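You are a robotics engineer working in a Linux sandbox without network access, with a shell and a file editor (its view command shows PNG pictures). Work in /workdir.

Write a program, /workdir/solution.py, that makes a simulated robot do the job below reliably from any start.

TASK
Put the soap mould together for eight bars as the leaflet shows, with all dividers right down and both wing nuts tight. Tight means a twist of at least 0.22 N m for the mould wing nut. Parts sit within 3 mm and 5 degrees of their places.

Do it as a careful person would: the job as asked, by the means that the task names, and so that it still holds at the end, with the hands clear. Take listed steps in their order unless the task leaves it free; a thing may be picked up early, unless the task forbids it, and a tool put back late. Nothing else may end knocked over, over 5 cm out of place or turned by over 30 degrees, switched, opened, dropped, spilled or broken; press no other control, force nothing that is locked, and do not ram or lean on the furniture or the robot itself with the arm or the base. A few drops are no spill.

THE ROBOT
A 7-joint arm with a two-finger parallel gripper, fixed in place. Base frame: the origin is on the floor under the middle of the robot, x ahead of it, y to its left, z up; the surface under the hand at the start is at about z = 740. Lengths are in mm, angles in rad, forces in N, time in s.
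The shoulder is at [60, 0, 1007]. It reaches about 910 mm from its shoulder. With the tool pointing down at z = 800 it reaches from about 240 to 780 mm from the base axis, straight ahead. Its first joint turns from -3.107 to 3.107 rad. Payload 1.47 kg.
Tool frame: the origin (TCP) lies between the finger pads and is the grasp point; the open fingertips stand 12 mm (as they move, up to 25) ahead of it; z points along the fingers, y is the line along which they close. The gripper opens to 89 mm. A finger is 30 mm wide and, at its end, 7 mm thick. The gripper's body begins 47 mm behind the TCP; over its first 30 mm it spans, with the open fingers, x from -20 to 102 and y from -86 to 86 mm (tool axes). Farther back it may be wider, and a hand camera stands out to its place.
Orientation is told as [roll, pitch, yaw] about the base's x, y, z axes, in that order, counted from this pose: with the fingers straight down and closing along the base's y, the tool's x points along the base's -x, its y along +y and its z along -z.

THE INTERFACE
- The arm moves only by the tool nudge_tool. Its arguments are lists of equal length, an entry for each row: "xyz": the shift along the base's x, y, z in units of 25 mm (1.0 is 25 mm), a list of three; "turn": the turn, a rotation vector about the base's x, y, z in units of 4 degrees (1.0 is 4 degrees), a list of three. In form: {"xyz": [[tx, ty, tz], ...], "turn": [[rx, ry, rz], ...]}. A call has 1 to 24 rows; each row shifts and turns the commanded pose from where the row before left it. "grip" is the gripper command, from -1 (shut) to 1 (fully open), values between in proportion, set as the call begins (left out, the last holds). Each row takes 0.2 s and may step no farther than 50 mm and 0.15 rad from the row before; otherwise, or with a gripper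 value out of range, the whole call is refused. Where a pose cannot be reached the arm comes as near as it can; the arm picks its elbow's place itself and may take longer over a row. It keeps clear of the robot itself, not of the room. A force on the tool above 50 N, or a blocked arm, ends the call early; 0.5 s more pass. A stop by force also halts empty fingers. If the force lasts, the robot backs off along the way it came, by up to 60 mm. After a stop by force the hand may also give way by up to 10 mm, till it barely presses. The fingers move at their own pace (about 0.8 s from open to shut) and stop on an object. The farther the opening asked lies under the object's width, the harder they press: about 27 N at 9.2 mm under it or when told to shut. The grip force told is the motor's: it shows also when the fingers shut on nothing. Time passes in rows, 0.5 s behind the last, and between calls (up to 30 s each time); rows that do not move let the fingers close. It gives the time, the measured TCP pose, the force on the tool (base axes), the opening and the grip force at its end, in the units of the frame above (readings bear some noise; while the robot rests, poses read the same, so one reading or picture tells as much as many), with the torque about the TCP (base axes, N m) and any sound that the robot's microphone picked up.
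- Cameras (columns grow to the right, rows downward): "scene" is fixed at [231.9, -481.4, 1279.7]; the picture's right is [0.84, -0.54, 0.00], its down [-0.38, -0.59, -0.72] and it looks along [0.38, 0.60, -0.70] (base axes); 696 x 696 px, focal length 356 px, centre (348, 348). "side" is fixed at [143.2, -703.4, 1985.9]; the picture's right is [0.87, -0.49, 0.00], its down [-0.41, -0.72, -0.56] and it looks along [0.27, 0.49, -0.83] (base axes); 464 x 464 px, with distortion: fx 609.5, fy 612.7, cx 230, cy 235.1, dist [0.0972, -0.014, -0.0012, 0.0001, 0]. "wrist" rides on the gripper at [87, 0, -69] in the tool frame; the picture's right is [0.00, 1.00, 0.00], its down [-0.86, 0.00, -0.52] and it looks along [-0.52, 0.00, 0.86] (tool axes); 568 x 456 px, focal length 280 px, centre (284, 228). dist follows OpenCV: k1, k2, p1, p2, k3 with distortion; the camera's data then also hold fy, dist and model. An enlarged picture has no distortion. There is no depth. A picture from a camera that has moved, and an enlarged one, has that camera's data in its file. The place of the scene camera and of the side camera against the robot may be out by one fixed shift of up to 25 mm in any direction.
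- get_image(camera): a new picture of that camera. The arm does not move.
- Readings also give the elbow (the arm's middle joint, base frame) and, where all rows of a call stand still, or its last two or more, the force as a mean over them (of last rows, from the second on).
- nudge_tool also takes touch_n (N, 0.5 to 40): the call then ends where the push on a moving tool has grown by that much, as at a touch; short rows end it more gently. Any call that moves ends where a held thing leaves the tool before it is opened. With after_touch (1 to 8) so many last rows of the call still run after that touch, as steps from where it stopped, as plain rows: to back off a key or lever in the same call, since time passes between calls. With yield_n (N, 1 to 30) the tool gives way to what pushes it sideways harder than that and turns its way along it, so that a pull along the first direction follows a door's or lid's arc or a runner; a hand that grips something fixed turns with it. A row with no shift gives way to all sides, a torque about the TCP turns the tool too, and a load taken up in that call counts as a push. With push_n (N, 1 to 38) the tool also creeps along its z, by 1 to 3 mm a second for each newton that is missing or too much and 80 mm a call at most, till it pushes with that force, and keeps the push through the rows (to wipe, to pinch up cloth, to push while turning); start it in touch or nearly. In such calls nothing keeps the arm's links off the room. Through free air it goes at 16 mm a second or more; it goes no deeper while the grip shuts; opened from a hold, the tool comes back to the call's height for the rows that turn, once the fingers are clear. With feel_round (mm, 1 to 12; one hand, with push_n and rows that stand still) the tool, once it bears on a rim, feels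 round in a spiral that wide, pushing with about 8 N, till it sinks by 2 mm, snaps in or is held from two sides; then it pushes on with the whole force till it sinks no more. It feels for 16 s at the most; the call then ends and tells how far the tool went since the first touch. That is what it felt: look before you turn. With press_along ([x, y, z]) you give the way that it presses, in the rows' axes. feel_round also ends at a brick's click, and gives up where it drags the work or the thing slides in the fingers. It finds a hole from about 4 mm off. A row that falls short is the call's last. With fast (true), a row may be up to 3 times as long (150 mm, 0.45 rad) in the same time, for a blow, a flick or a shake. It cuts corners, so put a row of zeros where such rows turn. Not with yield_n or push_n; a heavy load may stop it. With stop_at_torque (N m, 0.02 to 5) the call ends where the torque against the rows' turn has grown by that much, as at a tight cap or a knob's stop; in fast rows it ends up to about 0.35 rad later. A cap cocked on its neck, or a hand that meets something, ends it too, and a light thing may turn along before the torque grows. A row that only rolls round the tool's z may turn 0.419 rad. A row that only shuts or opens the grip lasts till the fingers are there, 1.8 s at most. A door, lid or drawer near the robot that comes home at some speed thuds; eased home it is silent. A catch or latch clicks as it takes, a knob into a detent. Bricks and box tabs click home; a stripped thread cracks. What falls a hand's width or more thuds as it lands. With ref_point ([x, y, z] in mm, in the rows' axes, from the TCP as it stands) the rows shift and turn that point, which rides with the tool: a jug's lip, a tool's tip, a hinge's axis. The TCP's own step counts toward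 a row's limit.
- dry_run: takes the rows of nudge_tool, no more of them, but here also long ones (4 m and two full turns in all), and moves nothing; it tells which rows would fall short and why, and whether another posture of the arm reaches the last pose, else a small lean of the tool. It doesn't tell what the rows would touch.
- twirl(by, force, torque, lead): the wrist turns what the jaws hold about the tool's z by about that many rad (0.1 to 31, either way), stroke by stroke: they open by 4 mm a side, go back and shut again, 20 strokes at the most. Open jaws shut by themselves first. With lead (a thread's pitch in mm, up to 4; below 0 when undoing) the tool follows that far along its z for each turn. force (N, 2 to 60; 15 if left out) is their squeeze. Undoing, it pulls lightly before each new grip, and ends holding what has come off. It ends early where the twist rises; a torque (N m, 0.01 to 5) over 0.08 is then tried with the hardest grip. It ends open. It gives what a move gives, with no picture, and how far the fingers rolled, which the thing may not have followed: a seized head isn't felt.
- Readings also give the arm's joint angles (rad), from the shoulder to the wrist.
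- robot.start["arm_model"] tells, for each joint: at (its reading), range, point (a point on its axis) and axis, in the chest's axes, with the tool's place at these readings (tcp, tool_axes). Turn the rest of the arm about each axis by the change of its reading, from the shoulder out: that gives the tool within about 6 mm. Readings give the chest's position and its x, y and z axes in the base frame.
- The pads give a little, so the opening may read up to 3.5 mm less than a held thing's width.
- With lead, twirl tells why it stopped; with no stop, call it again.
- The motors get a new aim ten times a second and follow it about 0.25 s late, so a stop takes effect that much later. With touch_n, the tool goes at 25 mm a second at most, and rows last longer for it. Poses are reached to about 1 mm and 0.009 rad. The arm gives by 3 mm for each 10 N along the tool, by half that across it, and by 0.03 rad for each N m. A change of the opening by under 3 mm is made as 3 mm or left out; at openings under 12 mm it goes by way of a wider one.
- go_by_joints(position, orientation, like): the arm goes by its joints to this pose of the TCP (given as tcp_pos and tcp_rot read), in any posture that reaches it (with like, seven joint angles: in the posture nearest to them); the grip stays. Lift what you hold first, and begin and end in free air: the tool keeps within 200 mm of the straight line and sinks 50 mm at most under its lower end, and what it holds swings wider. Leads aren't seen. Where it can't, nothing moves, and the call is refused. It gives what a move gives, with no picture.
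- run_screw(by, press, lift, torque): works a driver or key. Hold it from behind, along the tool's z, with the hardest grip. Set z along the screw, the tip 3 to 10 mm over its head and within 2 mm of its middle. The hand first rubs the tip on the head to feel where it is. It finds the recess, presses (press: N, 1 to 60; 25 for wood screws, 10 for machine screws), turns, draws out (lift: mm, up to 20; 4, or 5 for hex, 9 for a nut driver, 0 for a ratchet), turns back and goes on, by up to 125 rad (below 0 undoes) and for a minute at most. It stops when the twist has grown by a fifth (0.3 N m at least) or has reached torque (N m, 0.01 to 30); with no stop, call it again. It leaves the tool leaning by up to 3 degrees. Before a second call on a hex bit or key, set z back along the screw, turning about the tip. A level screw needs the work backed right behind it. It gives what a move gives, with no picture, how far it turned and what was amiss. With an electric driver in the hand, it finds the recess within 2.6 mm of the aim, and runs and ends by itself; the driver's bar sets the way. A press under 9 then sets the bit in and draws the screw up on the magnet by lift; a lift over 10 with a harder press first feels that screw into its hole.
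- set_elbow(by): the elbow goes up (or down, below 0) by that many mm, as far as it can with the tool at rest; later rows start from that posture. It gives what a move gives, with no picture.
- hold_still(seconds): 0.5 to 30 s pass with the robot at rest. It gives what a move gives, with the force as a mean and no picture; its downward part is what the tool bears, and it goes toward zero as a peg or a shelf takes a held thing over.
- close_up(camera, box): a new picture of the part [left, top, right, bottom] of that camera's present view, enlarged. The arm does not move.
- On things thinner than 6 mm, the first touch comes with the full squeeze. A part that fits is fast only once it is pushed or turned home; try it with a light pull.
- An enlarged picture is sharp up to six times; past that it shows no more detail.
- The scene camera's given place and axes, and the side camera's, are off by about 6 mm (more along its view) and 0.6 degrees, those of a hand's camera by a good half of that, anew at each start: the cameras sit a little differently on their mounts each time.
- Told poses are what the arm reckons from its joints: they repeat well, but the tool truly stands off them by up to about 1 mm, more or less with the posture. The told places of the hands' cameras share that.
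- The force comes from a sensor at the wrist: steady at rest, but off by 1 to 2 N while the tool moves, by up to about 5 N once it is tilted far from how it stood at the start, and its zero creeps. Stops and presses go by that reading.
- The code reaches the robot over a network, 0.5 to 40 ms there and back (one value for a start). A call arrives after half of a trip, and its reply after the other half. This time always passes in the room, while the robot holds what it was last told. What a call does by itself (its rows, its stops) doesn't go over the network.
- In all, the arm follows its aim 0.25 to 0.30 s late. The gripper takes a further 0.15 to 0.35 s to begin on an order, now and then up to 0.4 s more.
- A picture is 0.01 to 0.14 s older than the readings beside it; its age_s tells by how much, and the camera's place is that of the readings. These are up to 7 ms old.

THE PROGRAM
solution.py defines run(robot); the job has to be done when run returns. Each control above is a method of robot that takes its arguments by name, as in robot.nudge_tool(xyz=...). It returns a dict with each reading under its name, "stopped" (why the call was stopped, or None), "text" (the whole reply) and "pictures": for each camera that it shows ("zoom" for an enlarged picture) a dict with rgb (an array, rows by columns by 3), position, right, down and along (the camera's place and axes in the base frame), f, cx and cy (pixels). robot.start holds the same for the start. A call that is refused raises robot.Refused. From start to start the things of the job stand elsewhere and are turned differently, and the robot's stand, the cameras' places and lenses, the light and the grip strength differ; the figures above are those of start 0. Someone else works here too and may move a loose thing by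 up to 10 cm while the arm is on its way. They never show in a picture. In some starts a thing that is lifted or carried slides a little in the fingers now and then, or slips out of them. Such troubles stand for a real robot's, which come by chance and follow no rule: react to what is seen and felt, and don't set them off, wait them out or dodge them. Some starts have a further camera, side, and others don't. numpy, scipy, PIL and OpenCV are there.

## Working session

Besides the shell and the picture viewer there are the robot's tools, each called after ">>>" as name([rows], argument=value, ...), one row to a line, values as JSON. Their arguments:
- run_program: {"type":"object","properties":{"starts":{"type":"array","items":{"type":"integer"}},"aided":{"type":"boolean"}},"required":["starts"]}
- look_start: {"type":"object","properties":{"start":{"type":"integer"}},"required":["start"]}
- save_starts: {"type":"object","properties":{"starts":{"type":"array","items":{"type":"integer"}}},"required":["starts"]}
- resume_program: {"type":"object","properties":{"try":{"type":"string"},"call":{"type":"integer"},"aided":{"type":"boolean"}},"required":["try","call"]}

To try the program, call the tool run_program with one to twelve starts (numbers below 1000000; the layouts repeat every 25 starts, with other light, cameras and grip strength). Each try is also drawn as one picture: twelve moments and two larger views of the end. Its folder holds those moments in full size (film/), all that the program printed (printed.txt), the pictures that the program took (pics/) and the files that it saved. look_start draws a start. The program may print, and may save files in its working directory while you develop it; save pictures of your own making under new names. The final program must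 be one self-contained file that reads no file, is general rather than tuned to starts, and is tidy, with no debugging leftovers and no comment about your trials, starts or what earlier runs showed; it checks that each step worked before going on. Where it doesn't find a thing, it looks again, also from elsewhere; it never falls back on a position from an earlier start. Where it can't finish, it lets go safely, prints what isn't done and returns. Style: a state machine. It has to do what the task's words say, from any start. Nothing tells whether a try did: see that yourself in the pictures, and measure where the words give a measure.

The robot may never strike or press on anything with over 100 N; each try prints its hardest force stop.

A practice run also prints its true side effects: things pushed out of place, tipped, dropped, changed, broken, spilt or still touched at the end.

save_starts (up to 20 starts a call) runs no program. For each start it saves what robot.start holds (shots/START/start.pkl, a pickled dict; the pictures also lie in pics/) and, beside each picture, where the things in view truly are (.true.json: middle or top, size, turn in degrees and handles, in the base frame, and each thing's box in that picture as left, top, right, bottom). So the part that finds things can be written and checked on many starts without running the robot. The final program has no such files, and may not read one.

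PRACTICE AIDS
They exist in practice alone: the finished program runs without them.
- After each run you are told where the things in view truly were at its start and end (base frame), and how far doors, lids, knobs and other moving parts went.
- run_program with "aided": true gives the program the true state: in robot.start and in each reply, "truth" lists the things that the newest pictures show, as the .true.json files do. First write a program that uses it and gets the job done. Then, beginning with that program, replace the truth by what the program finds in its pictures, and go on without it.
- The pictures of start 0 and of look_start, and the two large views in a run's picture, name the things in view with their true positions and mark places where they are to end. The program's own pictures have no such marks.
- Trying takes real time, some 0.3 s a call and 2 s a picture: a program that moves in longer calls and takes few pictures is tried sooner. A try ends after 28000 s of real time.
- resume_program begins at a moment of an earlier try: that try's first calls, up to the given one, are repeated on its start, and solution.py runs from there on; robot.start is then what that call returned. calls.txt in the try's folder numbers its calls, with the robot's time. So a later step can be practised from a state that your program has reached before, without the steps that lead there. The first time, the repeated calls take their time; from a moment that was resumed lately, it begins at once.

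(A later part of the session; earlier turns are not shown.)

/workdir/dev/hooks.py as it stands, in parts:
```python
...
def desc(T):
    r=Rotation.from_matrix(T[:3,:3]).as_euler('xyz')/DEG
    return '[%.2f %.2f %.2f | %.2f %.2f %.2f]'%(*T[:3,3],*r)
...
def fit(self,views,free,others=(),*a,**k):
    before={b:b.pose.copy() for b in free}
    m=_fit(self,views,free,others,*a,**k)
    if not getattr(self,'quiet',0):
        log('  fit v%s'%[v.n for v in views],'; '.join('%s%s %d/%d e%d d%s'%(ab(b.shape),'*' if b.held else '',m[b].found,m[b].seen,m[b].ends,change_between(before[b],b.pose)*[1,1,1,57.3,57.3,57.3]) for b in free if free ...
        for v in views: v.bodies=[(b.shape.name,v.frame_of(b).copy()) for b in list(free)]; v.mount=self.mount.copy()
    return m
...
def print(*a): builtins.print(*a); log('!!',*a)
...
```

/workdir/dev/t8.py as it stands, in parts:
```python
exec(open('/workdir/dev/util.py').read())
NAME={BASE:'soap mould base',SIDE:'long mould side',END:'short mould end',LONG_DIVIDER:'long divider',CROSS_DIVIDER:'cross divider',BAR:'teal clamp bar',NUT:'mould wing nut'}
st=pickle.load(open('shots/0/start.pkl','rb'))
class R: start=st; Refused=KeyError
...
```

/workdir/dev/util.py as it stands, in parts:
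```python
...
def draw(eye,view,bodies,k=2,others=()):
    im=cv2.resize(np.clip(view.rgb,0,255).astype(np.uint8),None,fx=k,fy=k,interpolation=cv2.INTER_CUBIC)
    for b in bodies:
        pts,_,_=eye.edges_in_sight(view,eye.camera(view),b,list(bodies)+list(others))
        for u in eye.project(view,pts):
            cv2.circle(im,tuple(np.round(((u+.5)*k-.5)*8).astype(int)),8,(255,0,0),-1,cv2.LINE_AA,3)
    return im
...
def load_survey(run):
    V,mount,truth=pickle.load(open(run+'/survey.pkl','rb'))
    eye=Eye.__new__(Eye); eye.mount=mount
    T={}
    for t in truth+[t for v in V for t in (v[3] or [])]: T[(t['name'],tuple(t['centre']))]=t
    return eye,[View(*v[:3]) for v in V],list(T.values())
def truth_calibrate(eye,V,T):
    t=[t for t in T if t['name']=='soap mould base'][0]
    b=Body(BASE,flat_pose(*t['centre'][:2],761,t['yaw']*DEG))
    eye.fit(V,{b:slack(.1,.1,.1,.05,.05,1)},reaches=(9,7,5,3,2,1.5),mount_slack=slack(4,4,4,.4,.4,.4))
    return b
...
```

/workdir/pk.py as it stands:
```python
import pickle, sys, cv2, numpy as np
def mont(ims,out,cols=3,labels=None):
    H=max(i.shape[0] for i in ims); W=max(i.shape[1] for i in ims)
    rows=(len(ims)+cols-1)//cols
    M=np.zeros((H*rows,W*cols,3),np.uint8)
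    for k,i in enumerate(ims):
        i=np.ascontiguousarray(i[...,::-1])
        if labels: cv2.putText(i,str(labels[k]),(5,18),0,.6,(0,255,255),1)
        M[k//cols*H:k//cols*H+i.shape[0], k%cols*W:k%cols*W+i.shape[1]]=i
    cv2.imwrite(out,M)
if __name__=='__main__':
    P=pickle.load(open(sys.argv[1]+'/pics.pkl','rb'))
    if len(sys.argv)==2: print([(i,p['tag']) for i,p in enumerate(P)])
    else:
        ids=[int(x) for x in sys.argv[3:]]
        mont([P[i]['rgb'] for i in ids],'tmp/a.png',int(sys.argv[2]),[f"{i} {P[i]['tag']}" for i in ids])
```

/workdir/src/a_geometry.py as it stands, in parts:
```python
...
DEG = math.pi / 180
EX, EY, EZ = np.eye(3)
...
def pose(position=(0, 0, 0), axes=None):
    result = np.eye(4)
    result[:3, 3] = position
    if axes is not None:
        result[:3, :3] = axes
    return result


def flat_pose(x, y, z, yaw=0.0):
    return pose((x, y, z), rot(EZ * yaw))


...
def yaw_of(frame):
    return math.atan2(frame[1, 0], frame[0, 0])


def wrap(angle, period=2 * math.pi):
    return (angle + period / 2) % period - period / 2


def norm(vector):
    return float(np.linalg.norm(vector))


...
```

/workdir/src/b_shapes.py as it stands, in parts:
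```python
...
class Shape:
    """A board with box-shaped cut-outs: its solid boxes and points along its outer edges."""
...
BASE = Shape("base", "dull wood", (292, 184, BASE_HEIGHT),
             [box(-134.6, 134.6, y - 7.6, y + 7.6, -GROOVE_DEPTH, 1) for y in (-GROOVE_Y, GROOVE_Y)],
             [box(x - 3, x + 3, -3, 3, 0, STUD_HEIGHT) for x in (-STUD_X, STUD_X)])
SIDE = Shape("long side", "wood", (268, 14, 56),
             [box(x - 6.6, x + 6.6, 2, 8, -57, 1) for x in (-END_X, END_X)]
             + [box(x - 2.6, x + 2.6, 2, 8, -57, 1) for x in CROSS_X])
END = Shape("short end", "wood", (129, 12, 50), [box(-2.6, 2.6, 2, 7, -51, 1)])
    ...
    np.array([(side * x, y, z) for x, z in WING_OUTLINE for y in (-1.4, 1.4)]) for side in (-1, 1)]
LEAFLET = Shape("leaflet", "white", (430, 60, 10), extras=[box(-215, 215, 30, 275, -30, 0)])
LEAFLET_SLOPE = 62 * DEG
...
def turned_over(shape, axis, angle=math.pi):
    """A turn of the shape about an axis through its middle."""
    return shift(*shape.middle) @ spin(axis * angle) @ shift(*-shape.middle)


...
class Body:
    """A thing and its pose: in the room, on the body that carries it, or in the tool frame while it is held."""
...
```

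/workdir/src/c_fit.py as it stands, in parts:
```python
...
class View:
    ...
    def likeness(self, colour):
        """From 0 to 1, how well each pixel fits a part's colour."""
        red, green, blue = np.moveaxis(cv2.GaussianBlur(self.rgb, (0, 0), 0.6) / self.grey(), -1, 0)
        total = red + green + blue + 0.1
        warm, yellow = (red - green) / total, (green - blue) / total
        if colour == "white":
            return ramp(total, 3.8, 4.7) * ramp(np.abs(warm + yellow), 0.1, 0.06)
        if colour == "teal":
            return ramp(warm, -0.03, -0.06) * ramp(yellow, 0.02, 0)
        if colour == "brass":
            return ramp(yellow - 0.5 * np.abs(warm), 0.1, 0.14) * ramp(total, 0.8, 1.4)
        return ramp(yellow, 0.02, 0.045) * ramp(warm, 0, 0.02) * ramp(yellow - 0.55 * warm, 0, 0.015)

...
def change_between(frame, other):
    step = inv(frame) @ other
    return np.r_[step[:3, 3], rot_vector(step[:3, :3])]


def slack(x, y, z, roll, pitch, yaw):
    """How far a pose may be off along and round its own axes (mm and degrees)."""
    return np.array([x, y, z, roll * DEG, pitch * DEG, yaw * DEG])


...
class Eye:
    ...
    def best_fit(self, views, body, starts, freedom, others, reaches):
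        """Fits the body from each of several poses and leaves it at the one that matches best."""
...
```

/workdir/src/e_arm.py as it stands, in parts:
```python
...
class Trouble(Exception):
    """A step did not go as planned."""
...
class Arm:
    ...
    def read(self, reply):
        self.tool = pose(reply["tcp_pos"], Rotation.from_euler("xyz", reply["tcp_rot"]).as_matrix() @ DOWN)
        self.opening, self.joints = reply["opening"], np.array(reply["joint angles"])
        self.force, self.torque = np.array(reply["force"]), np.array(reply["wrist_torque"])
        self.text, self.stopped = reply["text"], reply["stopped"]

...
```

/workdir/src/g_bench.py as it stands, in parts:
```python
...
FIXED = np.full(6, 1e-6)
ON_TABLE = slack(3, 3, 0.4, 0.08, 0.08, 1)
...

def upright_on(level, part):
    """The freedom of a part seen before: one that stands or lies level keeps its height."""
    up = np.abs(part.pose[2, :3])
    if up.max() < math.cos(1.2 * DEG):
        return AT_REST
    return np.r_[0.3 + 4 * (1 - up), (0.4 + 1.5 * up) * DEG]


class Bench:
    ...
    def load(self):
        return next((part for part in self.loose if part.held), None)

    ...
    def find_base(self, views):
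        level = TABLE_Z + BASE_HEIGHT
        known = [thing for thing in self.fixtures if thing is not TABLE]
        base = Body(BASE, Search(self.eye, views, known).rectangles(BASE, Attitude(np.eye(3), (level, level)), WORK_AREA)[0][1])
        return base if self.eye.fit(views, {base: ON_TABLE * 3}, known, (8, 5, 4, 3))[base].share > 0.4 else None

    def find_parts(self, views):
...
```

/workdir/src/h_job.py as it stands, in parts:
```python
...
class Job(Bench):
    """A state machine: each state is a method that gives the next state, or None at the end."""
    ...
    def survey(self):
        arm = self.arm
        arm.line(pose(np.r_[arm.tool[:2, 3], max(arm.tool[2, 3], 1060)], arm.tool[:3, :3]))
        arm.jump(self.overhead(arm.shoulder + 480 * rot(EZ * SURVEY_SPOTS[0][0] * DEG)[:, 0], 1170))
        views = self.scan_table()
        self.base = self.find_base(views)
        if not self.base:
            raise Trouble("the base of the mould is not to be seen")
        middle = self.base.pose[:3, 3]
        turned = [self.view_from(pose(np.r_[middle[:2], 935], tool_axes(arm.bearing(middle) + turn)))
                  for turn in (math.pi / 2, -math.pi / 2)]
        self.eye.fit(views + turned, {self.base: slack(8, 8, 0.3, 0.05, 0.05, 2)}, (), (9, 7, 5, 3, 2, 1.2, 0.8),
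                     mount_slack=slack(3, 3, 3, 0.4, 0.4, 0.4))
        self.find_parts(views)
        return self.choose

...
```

```bash
cd /workdir && cat > dev/t14.py <<'E'
exec(open('/workdir/dev/util.py').read())
st=pickle.load(open('shots/0/start.pkl','rb'))
class R: start=st; Refused=KeyError
for run in sys.argv[1:]:
    j=Job(R); j.eye,V,T=load_survey(run); m0=j.eye.mount.copy()
    t=[t for t in T if t['name']=='soap mould base'][0]
    j.base=j.find_base(V[:7]); d0=j.base.pose[:2,3]-t['centre'][:2]
    m=j.eye.fit(V,{j.base:slack(8,8,.3,.05,.05,2)},(),(9,7,5,3,2,1.2,.8),mount_slack=slack(3,3,3,.4,.4,.4))[j.base]
    print(run[-2:],d0,j.base.pose[:2,3]-t['centre'][:2],'%.2f'%(wrap(yaw_of(j.base.pose)-t['yaw']*DEG,math.pi)/DEG),'%d/%d'%(m.found,m.seen),change_between(m0,j.eye.mount)*[1,1,1,57.3,57.3,57.3],[round(j.eye.fit([v],{j.base:FIXED},(),(.8,))[j.base].share,2) for v in V])
E
python3 dev/t14.py runs/013_start*; ./mk dev/x0.py
```

```text
25 [ 2.25 -1.27] [0.37 0.62] 0.47 4022/4029 [-0.1   1.8   0.53  0.   -0.24 -0.32] [np.float32(0.69), np.float32(0.99), np.float32(1.0), np.float32(1.0), np.float32(1.0), np.float32(0.99), np.float32(1.0), np.float32(1.0), np.float32(1.0)]
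26 [-1.15  5.76] [0.56 0.69] -0.04 4266/4285 [ 4.01 -2.92 -0.51 -0.1   0.26 -0.3 ] [np.float32(0.86), np.float32(0.99), np.float32(1.0), np.float32(1.0), np.float32(1.0), np.float32(1.0), np.float32(0.77), np.float32(0.67), np.float32(0.52)]
27 [ 1.8  -4.18] [0.44 0.04] -0.35 4159/4187 [-2.48  1.82 -0.36  0.07 -0.3  -0.07] [np.float32(1.0), np.float32(1.0), np.float32(1.0), np.float32(1.0), np.float32(1.0), np.float32(1.0), np.float32(1.0), np.float32(0.98), np.float32(1.0)]
28 [ 9.14 -3.26] [ 5.81 -5.25] -0.16 3213/4108 [ 2.63  1.22  0.44 -0.34 -0.14  0.43] [np.float32(0.69), np.float32(0.72), np.float32(0.63), np.float32(0.72), np.float32(0.94), np.float32(0.33), np.float32(0.27), np.float32(0.79), np.float32(0.26)]
29 [2.82 5.1 ] [-0.04  0.83] 0.13 4243/4246 [ 1.99  1.4   0.86 -0.27  0.29  0.13] [np.float32(1.0), np.float32(1.0), np.float32(1.0), np.float32(1.0), np.float32(1.0), np.float32(0.98), np.float32(1.0), np.float32(1.0), np.float32(0.88)]
30 [-1.84  2.16] [-0.14 -0.13] -0.25 4288/4289 [ 1.74 -0.97  0.19  0.06  0.08  0.11] [np.float32(1.0), np.float32(1.0), np.float32(1.0), np.float32(1.0), np.float32(1.0), np.float32(1.0), np.float32(1.0), np.float32(0.55), np.float32(0.76)]
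31 [-2.91 -0.98] [-0.26  0.54] -0.11 4258/4260 [-1.18 -3.46 -1.02 -0.06 -0.01 -0.33] [np.float32(0.99), np.float32(1.0), np.float32(1.0), np.float32(0.99), np.float32(1.0), np.float32(1.0), np.float32(1.0), np.float32(1.0), np.float32(1.0)]
32 [ 2.53 -0.35] [0.03 0.15] 0.21 3286/3425 [ 1.63  2.22  0.77 -0.12 -0.18  0.42] [np.float32(0.82), np.float32(0.58), np.float32(1.0), np.float32(0.9), np.float32(1.0), np.float32(0.8), np.float32(0.93), np.float32(0.53), np.float32(1.0)]
33 [0.16 1.54] [0.24 0.44] 0.13 3893/3920 [ 1.28  1.16 -0.62  0.1  -0.02  0.1 ] [0.0, np.float32(1.0), np.float32(1.0), np.float32(0.97), np.float32(1.0), np.float32(0.97), np.float32(1.0), np.float32(1.0), np.float32(1.0)]
34 [-1.83 -0.43] [-0.4   0.16] 0.32 3693/3696 [-0.52  0.23 -1.64  0.28 -0.01 -0.2 ] [np.float32(1.0), np.float32(1.0), np.float32(1.0), np.float32(1.0), np.float32(1.0), np.float32(1.0), np.float32(1.0), np.float32(1.0), np.float32(1.0)]
35 [0.01 0.84] [-0.32  0.18] -0.46 3701/3756 [ 1.57  0.31 -0.69 -0.   -0.12 -0.03] [np.float32(1.0), np.float32(1.0), np.float32(1.0), np.float32(0.92), np.float32(0.97), np.float32(0.92), np.float32(1.0), np.float32(0.97), np.float32(0.82)]
36 [-1.08 -1.8 ] [-0.33  0.56] -0.06 4196/4196 [-4.15  1.91  0.17  0.27  0.16 -0.03] [np.float32(1.0), np.float32(1.0), np.float32(0.98), np.float32(1.0), np.float32(0.99), np.float32(1.0), np.float32(1.0), np.float32(0.95), np.float32(0.98)]
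```

>>> run_program(starts=[0,4])

```text
start 0: the program crashed; ended at 0 s after 0 calls; force stops 0; side effects: none; picture: runs/014_start0/film.png
truly, at the start (base frame, mm): soap mould base middle [529.0, 79.0, 786.0], turned -11.0 degrees; long mould side middle [409.0, 455.0, 772.0], turned -46.0 degrees; long mould side middle [627.0, 248.0, 768.0], turned 178.0 degrees; short mould end middle [535.0, -137.0, 771.0], turned -180.0 degrees; short mould end middle [535.0, -313.0, 771.0], turned 0.0 degrees; long divider middle [535.0, 382.0, 771.0], turned -90.0 degrees; cross divider middle [535.0, -181.0, 771.0], turned 0.0 degrees; cross divider middle [535.0, -225.0, 771.0], turned 0.0 degrees; cross divider middle [535.0, -269.0, 771.0], turned 0.0 degrees; teal clamp bar middle [742.0, 292.0, 750.0], turned -3.0 degrees; teal clamp bar middle [740.0, -289.0, 750.0], turned 76.0 degrees; mould wing nut middle [533.0, -462.0, 748.0], turned 54.0 degrees; mould wing nut middle [550.0, -377.0, 748.0], turned -15.0 degrees
truly, at the end (base frame, mm): soap mould base middle [529.0, 79.0, 786.0], turned -11.0 degrees; long mould side middle [409.0, 455.0, 772.0], turned -46.0 degrees; long mould side middle [627.0, 248.0, 768.0], turned 178.0 degrees; short mould end middle [535.0, -137.0, 771.0], turned -180.0 degrees; short mould end middle [535.0, -313.0, 771.0], turned 0.0 degrees; long divider middle [535.0, 382.0, 771.0], turned -90.0 degrees; cross divider middle [535.0, -181.0, 771.0], turned 0.0 degrees; cross divider middle [535.0, -225.0, 771.0], turned 0.0 degrees; cross divider middle [535.0, -269.0, 771.0], turned 0.0 degrees; teal clamp bar middle [742.0, 292.0, 750.0], turned -3.0 degrees; teal clamp bar middle [740.0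, -289.0, 750.0], turned 76.0 degrees; mould wing nut middle [533.0, -462.0, 748.0], turned 54.0 degrees; mould wing nut middle [550.0, -377.0, 748.0], turned -15.0 degrees
Traceback (most recent call last):
  File "solution.py", line 1945, in run
    try: job.run()
         ~~~~~~~^^
  File "solution.py", line 1466, in run
    state = state()
  File "solution.py", line 1929, in g
    log('==',name,'#%d'%CALLS[0],*([ab(self.plan.part.shape),'c%.1f'%self.plan.grasp.cost,'seat' if self.plan.seat else desc(self.plan.rest)] if name=='approach' else ['excess %.1f'%self.excess] if name=='release' else []))
    ~~~^^^^^^^^^^^^^^^^^^^^^^^^^^^^^^^^^^^^^^^^^^^^^^^^^^^^^^^^^^^^^^^^^^^^^^^^^^^^^^^^^^^^^^^^^^^^^^^^^^^^^^^^^^^^^^^^^^^^^^^^^^^^^^^^^^^^^^^^^^^^^^^^^^^^^^^^^^^^^^^^^^^^^^^^^^^^^^^^^^^^^^^^^^^^^^^^^^^^^^^^^^^^^^^^^^^^^^^^
  File "solution.py", line 1852, in log
    def log(*a): print(*a,file=LOG,flush=True)
                 ~~~~~^^^^^^^^^^^^^^^^^^^^^^^^
TypeError: print() got an unexpected keyword argument 'file'

During handling of the above exception, another exception occurred:

Traceback (most recent call last):
  File "solution.py", line 1946, in run
    except Exception: log(traceback.format_exc()); print(traceback.format_exc()[-400:])
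                      ~~~^^^^^^^^^^^^^^^^^^^^^^^^
  File "solution.py", line 1852, in log
    def log(*a): print(*a,file=LOG,flush=True)
                 ~~~~~^^^^^^^^^^^^^^^^^^^^^^^^
TypeError: print() got an unexpected keyword argument 'file'

start 4: the program crashed; ended at 0 s after 0 calls; force stops 0; side effects: none; picture: runs/014_start4/film.png
truly, at the start (base frame, mm): soap mould base middle [566.0, 24.0, 786.0], turned -175.0 degrees; long mould side middle [298.0, 240.0, 768.0], turned 73.0 degrees; long mould side middle [585.0, 282.0, 774.0], turned 90.0 degrees; short mould end middle [535.0, -237.0, 771.0], turned -180.0 degrees; short mould end middle [535.0, -413.0, 771.0], turned 0.0 degrees; long divider middle [535.0, 282.0, 771.0], turned -90.0 degrees; cross divider middle [535.0, -281.0, 771.0], turned 0.0 degrees; cross divider middle [535.0, -325.0, 771.0], turned 0.0 degrees; cross divider middle [535.0, -369.0, 771.0], turned 0.0 degrees; teal clamp bar middle [723.0, 340.0, 750.0], turned -34.0 degrees; teal clamp bar middle [735.0, -334.0, 750.0], turned 106.0 degrees; mould wing nut middle [439.0, -454.0, 748.0], turned -69.0 degrees; mould wing nut middle [514.0, -486.0, 748.0], turned -3.0 degrees
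truly, at the end (base frame, mm): soap mould base middle [566.0, 24.0, 786.0], turned -175.0 degrees; long mould side middle [298.0, 240.0, 768.0], turned 73.0 degrees; long mould side middle [585.0, 282.0, 774.0], turned 90.0 degrees; short mould end middle [535.0, -237.0, 771.0], turned -180.0 degrees; short mould end middle [535.0, -413.0, 771.0], turned 0.0 degrees; long divider middle [535.0, 282.0, 771.0], turned -90.0 degrees; cross divider middle [535.0, -281.0, 771.0], turned 0.0 degrees; cross divider middle [535.0, -325.0, 771.0], turned 0.0 degrees; cross divider middle [535.0, -369.0, 771.0], turned 0.0 degrees; teal clamp bar middle [723.0, 340.0, 750.0], turned -34.0 degrees; teal clamp bar middle [735.0, -334.0, 750.0], turned 106.0 degrees; mould wing nut middle [439.0, -454.0, 748.0], turned -69.0 degrees; mould wing nut middle [514.0, -486.0, 748.0], turned -3.0 degrees
Traceback (most recent call last):
  File "solution.py", line 1945, in run
    try: job.run()
         ~~~~~~~^^
  File "solution.py", line 1466, in run
    state = state()
  File "solution.py", line 1929, in g
    log('==',name,'#%d'%CALLS[0],*([ab(self.plan.part.shape),'c%.1f'%self.plan.grasp.cost,'seat' if self.plan.seat else desc(self.plan.rest)] if name=='approach' else ['excess %.1f'%self.excess] if name=='release' else []))
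    ~~~^^^^^^^^^^^^^^^^^^^^^^^^^^^^^^^^^^^^^^^^^^^^^^^^^^^^^^^^^^^^^^^^^^^^^^^^^^^^^^^^^^^^^^^^^^^^^^^^^^^^^^^^^^^^^^^^^^^^^^^^^^^^^^^^^^^^^^^^^^^^^^^^^^^^^^^^^^^^^^^^^^^^^^^^^^^^^^^^^^^^^^^^^^^^^^^^^^^^^^^^^^^^^^^^^^^^^^^^
  File "solution.py", line 1852, in log
    def log(*a): print(*a,file=LOG,flush=True)
                 ~~~~~^^^^^^^^^^^^^^^^^^^^^^^^
TypeError: print() got an unexpected keyword argument 'file'

During handling of the above exception, another exception occurred:

Traceback (most recent call last):
  File "solution.py", line 1946, in run
    except Exception: log(traceback.format_exc()); print(traceback.format_exc()[-400:])
                      ~~~^^^^^^^^^^^^^^^^^^^^^^^^
  File "solution.py", line 1852, in log
    def log(*a): print(*a,file=LOG,flush=True)
                 ~~~~~^^^^^^^^^^^^^^^^^^^^^^^^
TypeError: print() got an unexpected keyword argument 'file'
```

```bash
cd /workdir && sed -i 's/^def log(\*a): print(\*a,file=LOG,flush=True)/def log(*a): LOG.write(" ".join(map(str,a))+"\\n"); LOG.flush()/' dev/hooks.py && ./mk dev/x0.py && cat > dev/t15.py <<'E'
exec(open('/workdir/dev/util.py').read())
st=pickle.load(open('shots/0/start.pkl','rb'))
class R: start=st; Refused=KeyError
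run=sys.argv[1]
j=Job(R); j.eye,V,T=load_survey(run); m0=j.eye.mount.copy()
print([ (t['centre'],t['yaw']) for t in T if t['name']=='soap mould base'])
j.base=j.find_base(V[:7]); print(desc(j.base.pose))
m=j.eye.fit(V,{j.base:slack(8,8,.3,.05,.05,2)},(),(9,7,5,3,2,1.2,.8),mount_slack=slack(3,3,3,.4,.4,.4))[j.base]
print(desc(j.base.pose))
mont([draw(j.eye,v,[j.base],1) for v in V],'tmp/a.png',3,[str(k) for k in range(9)])
E
python3 dev/t15.py runs/013_start28
```

```text
[([518.0, 84.0, 786.0], 178.0)]
[527.14 80.74 758.97 | 0.32 -0.39 -1.71]
[523.81 78.75 759.70 | 0.27 -0.30 -2.16]
```

View /workdir/tmp/a.png

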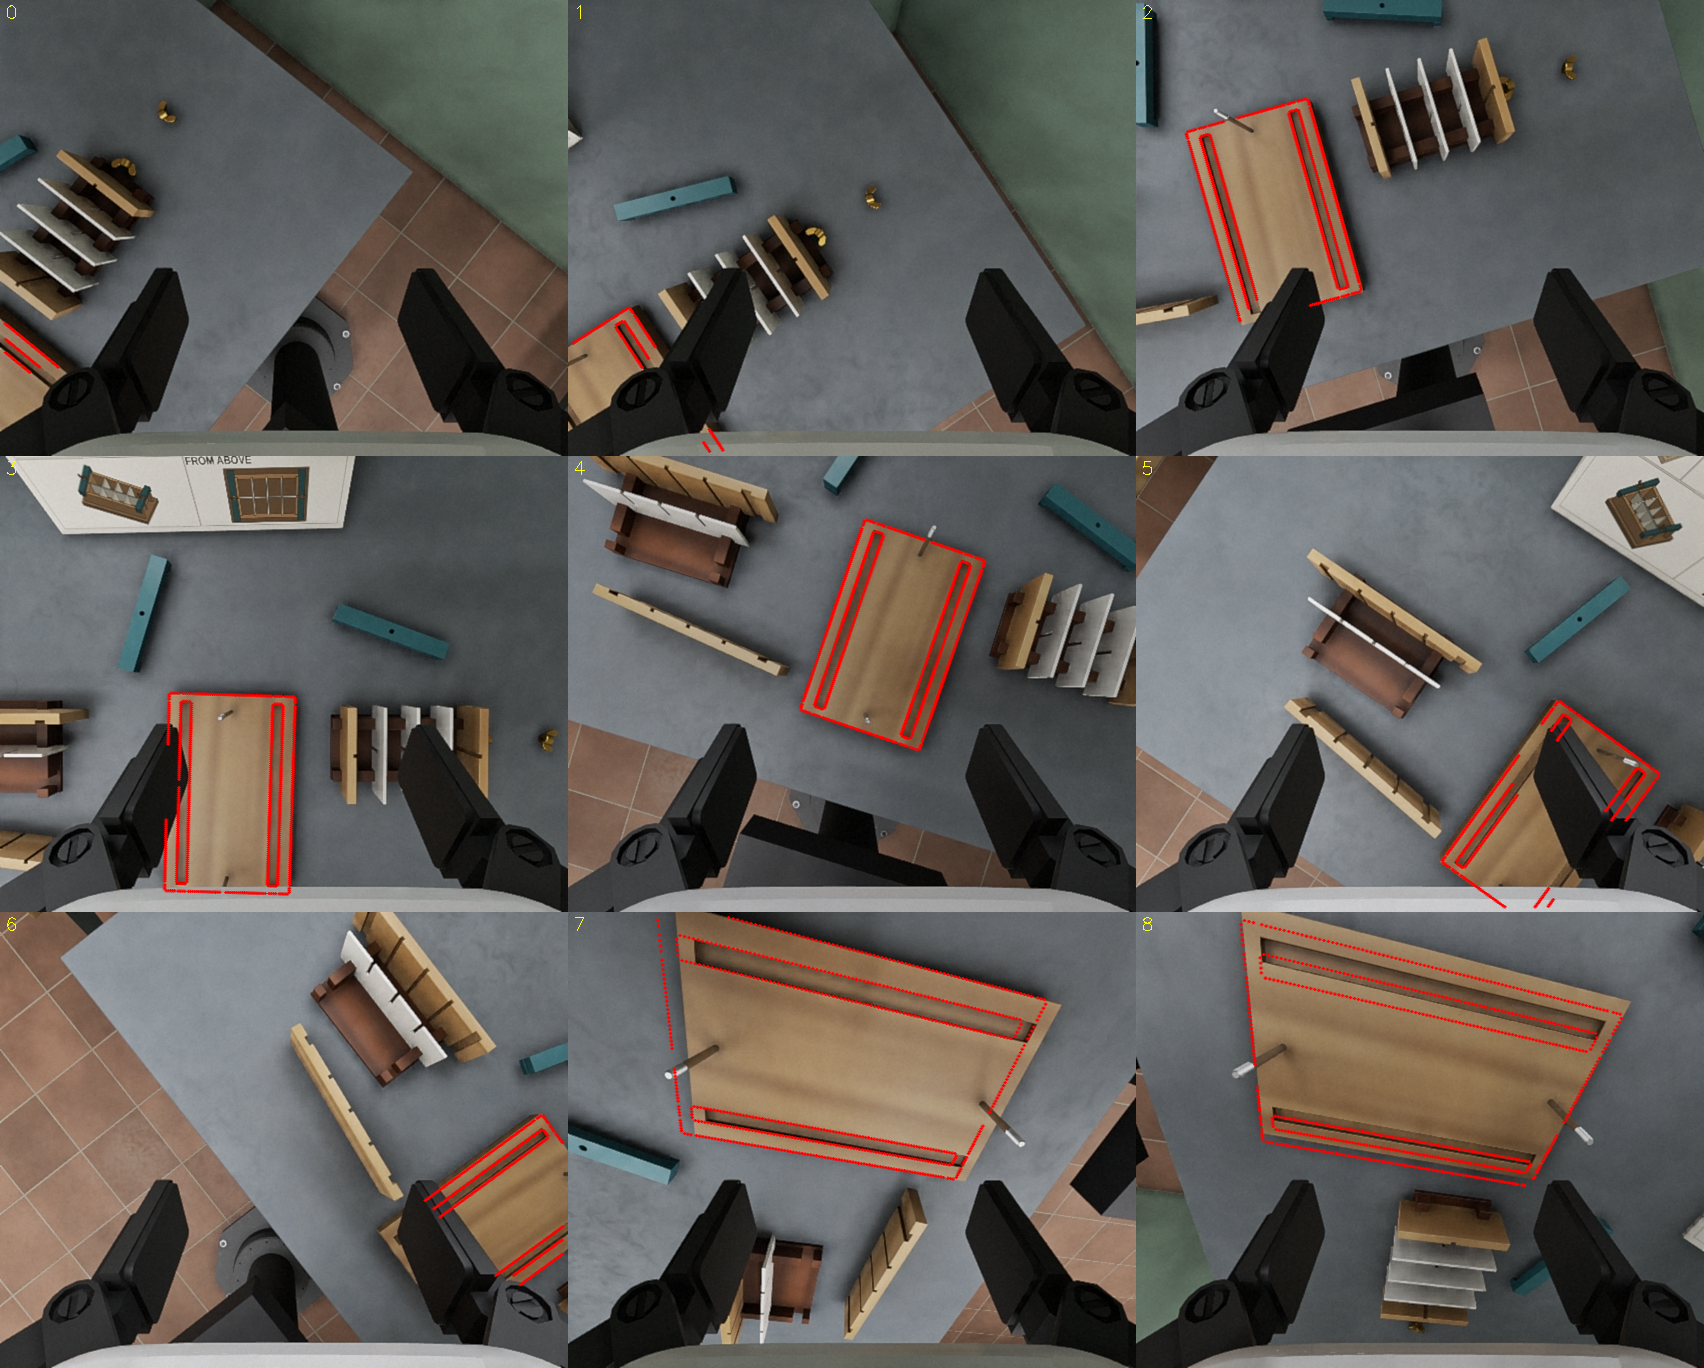

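```bash
cd /workdir && cat > dev/t14.py <<'E'
exec(open('/workdir/dev/util.py').read())
st=pickle.load(open('shots/0/start.pkl','rb'))
class R: start=st; Refused=KeyError
for run in sys.argv[1:]:
    j=Job(R); j.eye,V,T=load_survey(run); m0=j.eye.mount.copy()
    t=[t for t in T if t['name']=='soap mould base'][0]
    b0=j.find_base(V[:7]).pose; out=[]
    for dx,dy in ((0,0),(6,0),(-6,0),(0,6),(0,-6)):
        j.eye.mount=m0.copy(); j.base=Body(BASE,flat_pose(b0[0,3]+dx,b0[1,3]+dy,761,yaw_of(b0)))
        m=j.eye.fit(V,{j.base:slack(10,10,.1,.02,.02,2)},(),(18,15,12,9,7,5,3,2,1.2,.8),mount_slack=slack(4,4,4,.5,.5,.5))[j.base]
        out.append('%.1f/%.2f'%(norm(j.base.pose[:2,3]-t['centre'][:2]),m.share))
    print(run[-2:],*out,change_between(m0,j.eye.mount)*[1,1,1,57.3,57.3,57.3],flush=True)
E
python3 dev/t14.py runs/013_start*
```

```text
25 0.8/1.00 0.8/1.00 0.8/1.00 0.8/1.00 0.8/1.00 [ 0.24  2.18  0.05  0.05 -0.29 -0.32]
26 0.7/1.00 0.7/1.00 0.7/1.00 0.7/1.00 0.7/1.00 [ 4.01 -1.75 -3.6  -0.07  0.27 -0.3 ]
27 0.1/0.99 0.1/0.99 0.1/0.99 0.1/0.99 0.1/0.99 [-2.44  2.37 -2.58  0.08 -0.3  -0.06]
28 0.7/0.97 0.7/0.97 0.7/0.97 0.7/0.97 0.7/0.97 [-4.5   4.79  1.29 -0.41 -0.03 -0.1 ]
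29 0.7/1.00 0.7/1.00 0.7/1.00 0.7/1.00 0.7/1.00 [ 1.59  1.31  0.38 -0.31  0.35  0.13]
30 0.3/1.00 0.3/1.00 0.3/1.00 0.3/1.00 0.3/1.00 [ 1.8  -1.96  2.41  0.01  0.07  0.12]
31 0.8/1.00 0.8/1.00 0.8/1.00 0.8/1.00 0.8/1.00 [-1.17 -2.9  -3.18 -0.05 -0.01 -0.34]
32 0.3/0.96 0.3/0.96 0.3/0.96 0.3/0.96 0.3/0.96 [ 1.91  2.75 -0.07 -0.08 -0.23  0.43]
33 0.4/0.99 0.4/0.99 0.4/0.99 0.4/0.99 0.4/0.99 [ 1.37  1.69 -1.62  0.14 -0.03  0.11]
34 0.5/1.00 0.5/1.00 0.5/1.00 0.5/1.00 0.5/1.00 [-0.37  0.55 -1.87  0.32 -0.03 -0.21]
35 0.6/0.99 0.6/0.99 0.6/0.99 0.6/0.99 0.6/0.99 [ 1.78  1.06 -2.31  0.04 -0.15 -0.02]
36 0.6/1.00 0.6/1.00 0.6/1.00 0.6/1.00 0.6/1.00 [-4.33  2.22  0.68  0.35  0.19 -0.03]
```

```bash
cd /workdir && python3 - <<'E'
import re
p='src/h_job.py'; s=open(p).read()
s=s.replace("""        self.eye.fit(views + turned, {self.base: slack(8, 8, 0.3, 0.05, 0.05, 2)}, (), (9, 7, 5, 3, 2, 1.2, 0.8),
                     mount_slack=slack(3, 3, 3, 0.4, 0.4, 0.4))
""","""        if not self.calibrate(views + turned):
            raise Trouble("the pictures of the base do not agree")
""")
open(p,'w').write(s)
p='src/g_bench.py'; s=open(p).read()
s=s.replace("""        return base if self.eye.fit(views, {base: ON_TABLE * 3}, known, (8, 5, 4, 3))[base].share > 0.4 else None
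""","""        match = self.eye.fit(views, {base: ON_TABLE * 3}, known, (8, 5, 4, 3))[base]
        return Body(BASE, flat_pose(*base.pose[:2, 3], level, yaw_of(base.pose))) if match.share > 0.4 else None

    def calibrate(self, views):
        \"\"\"Fits the camera's seat on the hand to views of the bare base; tells whether they then agree.\"\"\"
        matches = self.eye.fit(views, {self.base: slack(10, 10, 0.1, 0.02, 0.02, 2)}, (),
                               (18, 15, 12, 9, 7, 5, 3, 2, 1.2, 0.8), slack(4, 4, 4, 0.5, 0.5, 0.5))
        return matches[self.base].share > 0.87
""")
open(p,'w').write(s)
p='dev/t8.py'; s=open(p).read()
s=s.replace("j.eye.fit(V,{j.base:slack(8,8,.3,.05,.05,2)},(),(9,7,5,3,2,1.2,.8),mount_slack=slack(3,3,3,.4,.4,.4))","j.calibrate(V)")
open(p,'w').write(s)
E
./mk dev/x0.py; python3 dev/t8.py runs/013_start*
```

```text
25 15s 12 [-22.   5.   0.] {'base': 0.74, 'leafle': 0.39, 'clamp ': 0.85, 'long s': 0.79, 'short ': 0.65, 'long d': 0.8, 'cross ': 0.77}
26 16s 12 [-22.   5.   0.] {'base': 0.46, 'leafle': 0.37, 'clamp ': 0.87, 'long s': 0.6, 'short ': 0.73, 'long d': 0.79, 'cross ': 0.83}
27 15s 12 [82. 47. -0.] {'base': 0.61, 'leafle': 0.41, 'clamp ': 0.83, 'long s': 0.75, 'short ': 0.8, 'long d': 0.81, 'cross ': 0.82}
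28 15s 12 [-4.  1.  6.] {'base': 0.68, 'leafle': 0.37, 'clamp ': 0.84, 'long s': 0.81, 'short ': 0.82, 'long d': 0.83, 'cross ': 0.77}
29 15s 12 [113.  47.   0.] {'base': 0.71, 'leafle': 0.37, 'clamp ': 0.83, 'long s': 0.76, 'short ': 0.81, 'long d': 0.8, 'cross ': 0.87}
30 14s 12 [-18.   3.  -2.] {'base': 0.84, 'leafle': 0.32, 'clamp ': 0.81, 'long s': 0.82, 'short ': 0.79, 'long d': 0.85, 'cross ': 0.88}
31 14s 12 [102. -17.   1.] {'base': 0.61, 'leafle': 0.43, 'clamp ': 0.88, 'long s': 0.74, 'short ': 0.77, 'long d': 0.8, 'cross ': 0.86}
32 14s 12 [-19.   2.  -1.] {'base': 0.71, 'leafle': 0.39, 'clamp ': 0.49, 'long s': 0.74, 'short ': 0.7, 'long d': 0.78, 'cross ': 0.79}
33 14s 12 [872. 266. 764.] {'base': 0.71, 'leafle': 0.33, 'clamp ': 0.74, 'long s': 0.72, 'short ': 0.74, 'long d': 0.73, 'cross ': 0.87}
34 14s 12 [-20.  -1.  -1.] {'base': 0.85, 'leafle': 0.38, 'clamp ': 0.66, 'long s': 0.84, 'short ': 0.88, 'long d': 0.81, 'cross ': 0.8}
35 15s 12 [-21.   5.  -0.] {'base': 0.71, 'leafle': 0.33, 'clamp ': 0.62, 'long s': 0.75, 'short ': 0.7, 'long d': 0.79, 'cross ': 0.78}
36 15s 12 [-13.   4.  -2.] {'base': 0.83, 'leafle': 0.37, 'clamp ': 0.79, 'long s': 0.81, 'short ': 0.78, 'long d': 0.81, 'cross ': 0.84}
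```

>>> run_program(starts=[0,4])

```text
start 0: the program ran to its end; ended at 65 s after 37 calls; force stops 0; side effects: none; picture: runs/015_start0/film.png
truly, at the start (base frame, mm): soap mould base middle [529.0, 79.0, 786.0], turned -11.0 degrees; long mould side middle [409.0, 455.0, 772.0], turned -46.0 degrees; long mould side middle [627.0, 248.0, 768.0], turned 178.0 degrees; short mould end middle [535.0, -137.0, 771.0], turned -180.0 degrees; short mould end middle [535.0, -313.0, 771.0], turned 0.0 degrees; long divider middle [535.0, 382.0, 771.0], turned -90.0 degrees; cross divider middle [535.0, -181.0, 771.0], turned 0.0 degrees; cross divider middle [535.0, -225.0, 771.0], turned 0.0 degrees; cross divider middle [535.0, -269.0, 771.0], turned 0.0 degrees; teal clamp bar middle [742.0, 292.0, 750.0], turned -3.0 degrees; teal clamp bar middle [740.0, -289.0, 750.0], turned 76.0 degrees; mould wing nut middle [533.0, -462.0, 748.0], turned 54.0 degrees; mould wing nut middle [550.0, -377.0, 748.0], turned -15.0 degrees
truly, at the end (base frame, mm): soap mould base middle [529.0, 79.0, 786.0], turned -11.0 degrees; long mould side middle [409.0, 455.0, 772.0], turned -46.0 degrees; long mould side middle [627.0, 248.0, 768.0], turned 178.0 degrees; short mould end middle [535.0, -137.0, 771.0], turned -180.0 degrees; short mould end middle [535.0, -313.0, 771.0], turned 0.0 degrees; long divider middle [535.0, 382.0, 771.0], turned -90.0 degrees; cross divider middle [535.0, -181.0, 771.0], turned 0.0 degrees; cross divider middle [535.0, -225.0, 771.0], turned 0.0 degrees; cross divider middle [535.0, -269.0, 771.0], turned 0.0 degrees; teal clamp bar middle [742.0, 292.0, 750.0], turned -3.0 degrees; teal clamp bar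 middle [740.0, -289.0, 750.0], turned 76.0 degrees; mould wing nut middle [533.0, -462.0, 748.0], turned 54.0 degrees; mould wing nut middle [550.0, -377.0, 748.0], turned -15.0 degrees; soap mould leaflet middle [957.0, -23.0, 873.0], turned -89.0 degrees
ine 1938, in g
    return f(self)
  File "solution.py", line 1527, in approach
    starts = [expected] + [expected @ turned_over(part.shape, EZ)] * (part.shape in (SIDE, END) and expected[2, 2] ** 2 > 0.9)
                          ~~~~~~~~~~~~~~~~~~~~~~~~~~~~~~~~~~~~~~~~~^~~~~~~~~~~~~~~~~~~~~~~~~~~~~~~~~~~~~~~~~~~~~~~~~~~~~~~~~~~
TypeError: can't multiply sequence by non-int of type 'numpy.bool'

start 4: the program ran to its end; ended at 70 s after 39 calls; force stops 0; side effects: none; picture: runs/015_start4/film.png
truly, at the start (base frame, mm): soap mould base middle [566.0, 24.0, 786.0], turned -175.0 degrees; long mould side middle [298.0, 240.0, 768.0], turned 73.0 degrees; long mould side middle [585.0, 282.0, 774.0], turned 90.0 degrees; short mould end middle [535.0, -237.0, 771.0], turned -180.0 degrees; short mould end middle [535.0, -413.0, 771.0], turned 0.0 degrees; long divider middle [535.0, 282.0, 771.0], turned -90.0 degrees; cross divider middle [535.0, -281.0, 771.0], turned 0.0 degrees; cross divider middle [535.0, -325.0, 771.0], turned 0.0 degrees; cross divider middle [535.0, -369.0, 771.0], turned 0.0 degrees; teal clamp bar middle [723.0, 340.0, 750.0], turned -34.0 degrees; teal clamp bar middle [735.0, -334.0, 750.0], turned 106.0 degrees; mould wing nut middle [439.0, -454.0, 748.0], turned -69.0 degrees; mould wing nut middle [514.0, -486.0, 748.0], turned -3.0 degrees
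truly, at the end (base frame, mm): soap mould base middle [566.0, 24.0, 786.0], turned -175.0 degrees; long mould side middle [298.0, 240.0, 768.0], turned 73.0 degrees; long mould side middle [585.0, 282.0, 774.0], turned 90.0 degrees; short mould end middle [535.0, -237.0, 771.0], turned -180.0 degrees; short mould end middle [535.0, -413.0, 771.0], turned 0.0 degrees; long divider middle [535.0, 282.0, 771.0], turned -90.0 degrees; cross divider middle [535.0, -281.0, 771.0], turned 0.0 degrees; cross divider middle [535.0, -325.0, 771.0], turned 0.0 degrees; cross divider middle [535.0, -369.0, 771.0], turned 0.0 degrees; teal clamp bar middle [723.0, 340.0, 750.0], turned -34.0 degrees; teal clamp bar middle [735.0, -334.0, 750.0], turned 106.0 degrees; mould wing nut middle [439.0, -454.0, 748.0], turned -69.0 degrees; mould wing nut middle [514.0, -486.0, 748.0], turned -3.0 degrees
ine 1938, in g
    return f(self)
  File "solution.py", line 1527, in approach
    starts = [expected] + [expected @ turned_over(part.shape, EZ)] * (part.shape in (SIDE, END) and expected[2, 2] ** 2 > 0.9)
                          ~~~~~~~~~~~~~~~~~~~~~~~~~~~~~~~~~~~~~~~~~^~~~~~~~~~~~~~~~~~~~~~~~~~~~~~~~~~~~~~~~~~~~~~~~~~~~~~~~~~~
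TypeError: can't multiply sequence by non-int of type 'numpy.bool'
```

```bash
cd /workdir && python3 - <<'E'
p='src/h_job.py'; s=open(p).read()
s=s.replace("""        starts = [expected] + [expected @ turned_over(part.shape, EZ)] * (part.shape in (SIDE, END) and expected[2, 2] ** 2 > 0.9)
        match = self.eye.best_fit([view], part, starts, upright_on(0, part), self.things, (4, 2.5, 1.5, 0.8))
""","""        starts = [expected]
        if part.shape in (SIDE, END) and abs(expected[2, 2]) > 0.95:
            starts.append(expected @ turned_over(part.shape, EZ))
        match = self.eye.best_fit([view], part, starts, where_seen(part), self.things, (4, 2.5, 1.5, 0.8))
""")
open(p,'w').write(s)
p='src/g_bench.py'; s=open(p).read()
s=s.replace("def upright_on(level, part):","def where_seen(part):")
open(p,'w').write(s)
p='src/b_shapes.py'; s=open(p).read()
s=s.replace('Shape("leaflet", "white"','Shape("leaflet", "printed white"')
open(p,'w').write(s)
p='src/c_fit.py'; s=open(p).read()
s=s.replace('''        """From 0 to 1, how well each pixel fits a part's colour."""
''','''        """From 0 to 1, how well each pixel fits a part's colour."""
        if colour == "printed white":
            return cv2.morphologyEx(self.likeness("white"), cv2.MORPH_CLOSE, np.ones((13, 13), np.uint8))
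''')
open(p,'w').write(s)
E
./mk dev/x0.py; python3 dev/t8.py runs/013_start* | cut -c1-80
```

```text
25 15s 12 [-22.   5.  -0.] {'base': 0.74, 'leafle': 0.39, 'clamp ': 0.85, 'long 
26 15s 12 [-22.   5.  -0.] {'base': 0.46, 'leafle': 0.38, 'clamp ': 0.87, 'long 
27 15s 12 [-19.  -7.  -0.] {'base': 0.61, 'leafle': 0.39, 'clamp ': 0.83, 'long 
28 15s 12 [-5.  2.  6.] {'base': 0.68, 'leafle': 0.4, 'clamp ': 0.84, 'long s': 
29 14s 12 [-20.   2.  -1.] {'base': 0.71, 'leafle': 0.4, 'clamp ': 0.83, 'long s
30 14s 12 [99. 62. -6.] {'base': 0.84, 'leafle': 0.35, 'clamp ': 0.81, 'long s':
31 14s 12 [-19.  10.  -1.] {'base': 0.61, 'leafle': 0.46, 'clamp ': 0.88, 'long 
32 14s 12 [-20.   2.  -1.] {'base': 0.71, 'leafle': 0.42, 'clamp ': 0.5, 'long s
33 15s 12 [872. 264. 764.] {'base': 0.71, 'leafle': 0.33, 'clamp ': 0.75, 'long 
34 14s 12 [-21.  -2.  -0.] {'base': 0.85, 'leafle': 0.4, 'clamp ': 0.66, 'long s
35 14s 12 [-21.   8.   0.] {'base': 0.71, 'leafle': 0.33, 'clamp ': 0.61, 'long 
36 14s 12 [-21.  -7.   0.] {'base': 0.83, 'leafle': 0.38, 'clamp ': 0.79, 'long 
```

>>> run_program(starts=[0])

```text
start 0: the program ran to its end; ended at 1044 s after 839 calls; force stops 0; side effects: mould base is still touched; mould end1 is still touched; picture: runs/016_start0/film.png
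truly, at the start (base frame, mm): soap mould base middle [529.0, 79.0, 786.0], turned -11.0 degrees; long mould side middle [409.0, 455.0, 772.0], turned -46.0 degrees; long mould side middle [627.0, 248.0, 768.0], turned 178.0 degrees; short mould end middle [535.0, -137.0, 771.0], turned -180.0 degrees; short mould end middle [535.0, -313.0, 771.0], turned 0.0 degrees; long divider middle [535.0, 382.0, 771.0], turned -90.0 degrees; cross divider middle [535.0, -181.0, 771.0], turned 0.0 degrees; cross divider middle [535.0, -225.0, 771.0], turned 0.0 degrees; cross divider middle [535.0, -269.0, 771.0], turned 0.0 degrees; teal clamp bar middle [742.0, 292.0, 750.0], turned -3.0 degrees; teal clamp bar middle [740.0, -289.0, 750.0], turned 76.0 degrees; mould wing nut middle [533.0, -462.0, 748.0], turned 54.0 degrees; mould wing nut middle [550.0, -377.0, 748.0], turned -15.0 degrees
truly, at the end (base frame, mm): soap mould base middle [531.0, 65.0, 786.0], turned -17.0 degrees; long mould side middle [511.0, 1.0, 783.0], turned -17.0 degrees; long mould side middle [549.0, 129.0, 783.0], turned 163.0 degrees; short mould end middle [535.0, -137.0, 771.0], turned -180.0 degrees; short mould end middle [633.0, 33.0, 807.0], turned 73.0 degrees; long divider middle [535.0, 382.0, 771.0], turned -90.0 degrees; cross divider middle [535.0, -181.0, 771.0], turned 0.0 degrees; cross divider middle [535.0, -225.0, 771.0], turned 0.0 degrees; cross divider middle [535.0, -269.0, 771.0], turned 0.0 degrees; teal clamp bar middle [742.0, 292.0, 750.0], turned -3.0 degrees; teal clamp bar middle [740.0, -289.0, 750.0], turned 76.0 degrees; mould wing nut middle [533.0, -462.0, 748.0], turned 54.0 degrees; mould wing nut middle [550.0, -377.0, 748.0], turned -15.0 degrees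; soap mould leaflet middle [957.0, -23.0, 873.0], turned -89.0 degrees
Setback: the long side does not find its second groove
Setback: the short end does not go right down
Setback: the short end has shifted in the fingers
Setback: the short end does not go right down
Setback: the short end does not go right down
Setback: the short end does not go right down
Setback: the short end does not go right down
Setback: the short end does not go right down
Setback: the short end does not go right down
Setback: the short end does not go right down
Setback: the short end does not go right down
Setback: the short end does not go right down
Setback: the short end does not go right down
Setback: the short end does not go right down
Setback: the short end does not go right down
Setback: the short end does not go right down
Setback: the mould is not where it was
Setback: the short end does not go right down
Setback: the short end does not go right down
Setback: the short end does not go right down
Setback: the short end does not go right down
Setback: the short end does not go right down
Setback: the short end does not go right down
Setback: the short end does not go right down
Not done: a short end, a short end, the long divider, a cross divider, a cross divider, a cross divider, a clamp bar, a clamp bar, a wing nut, a wing nut
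```

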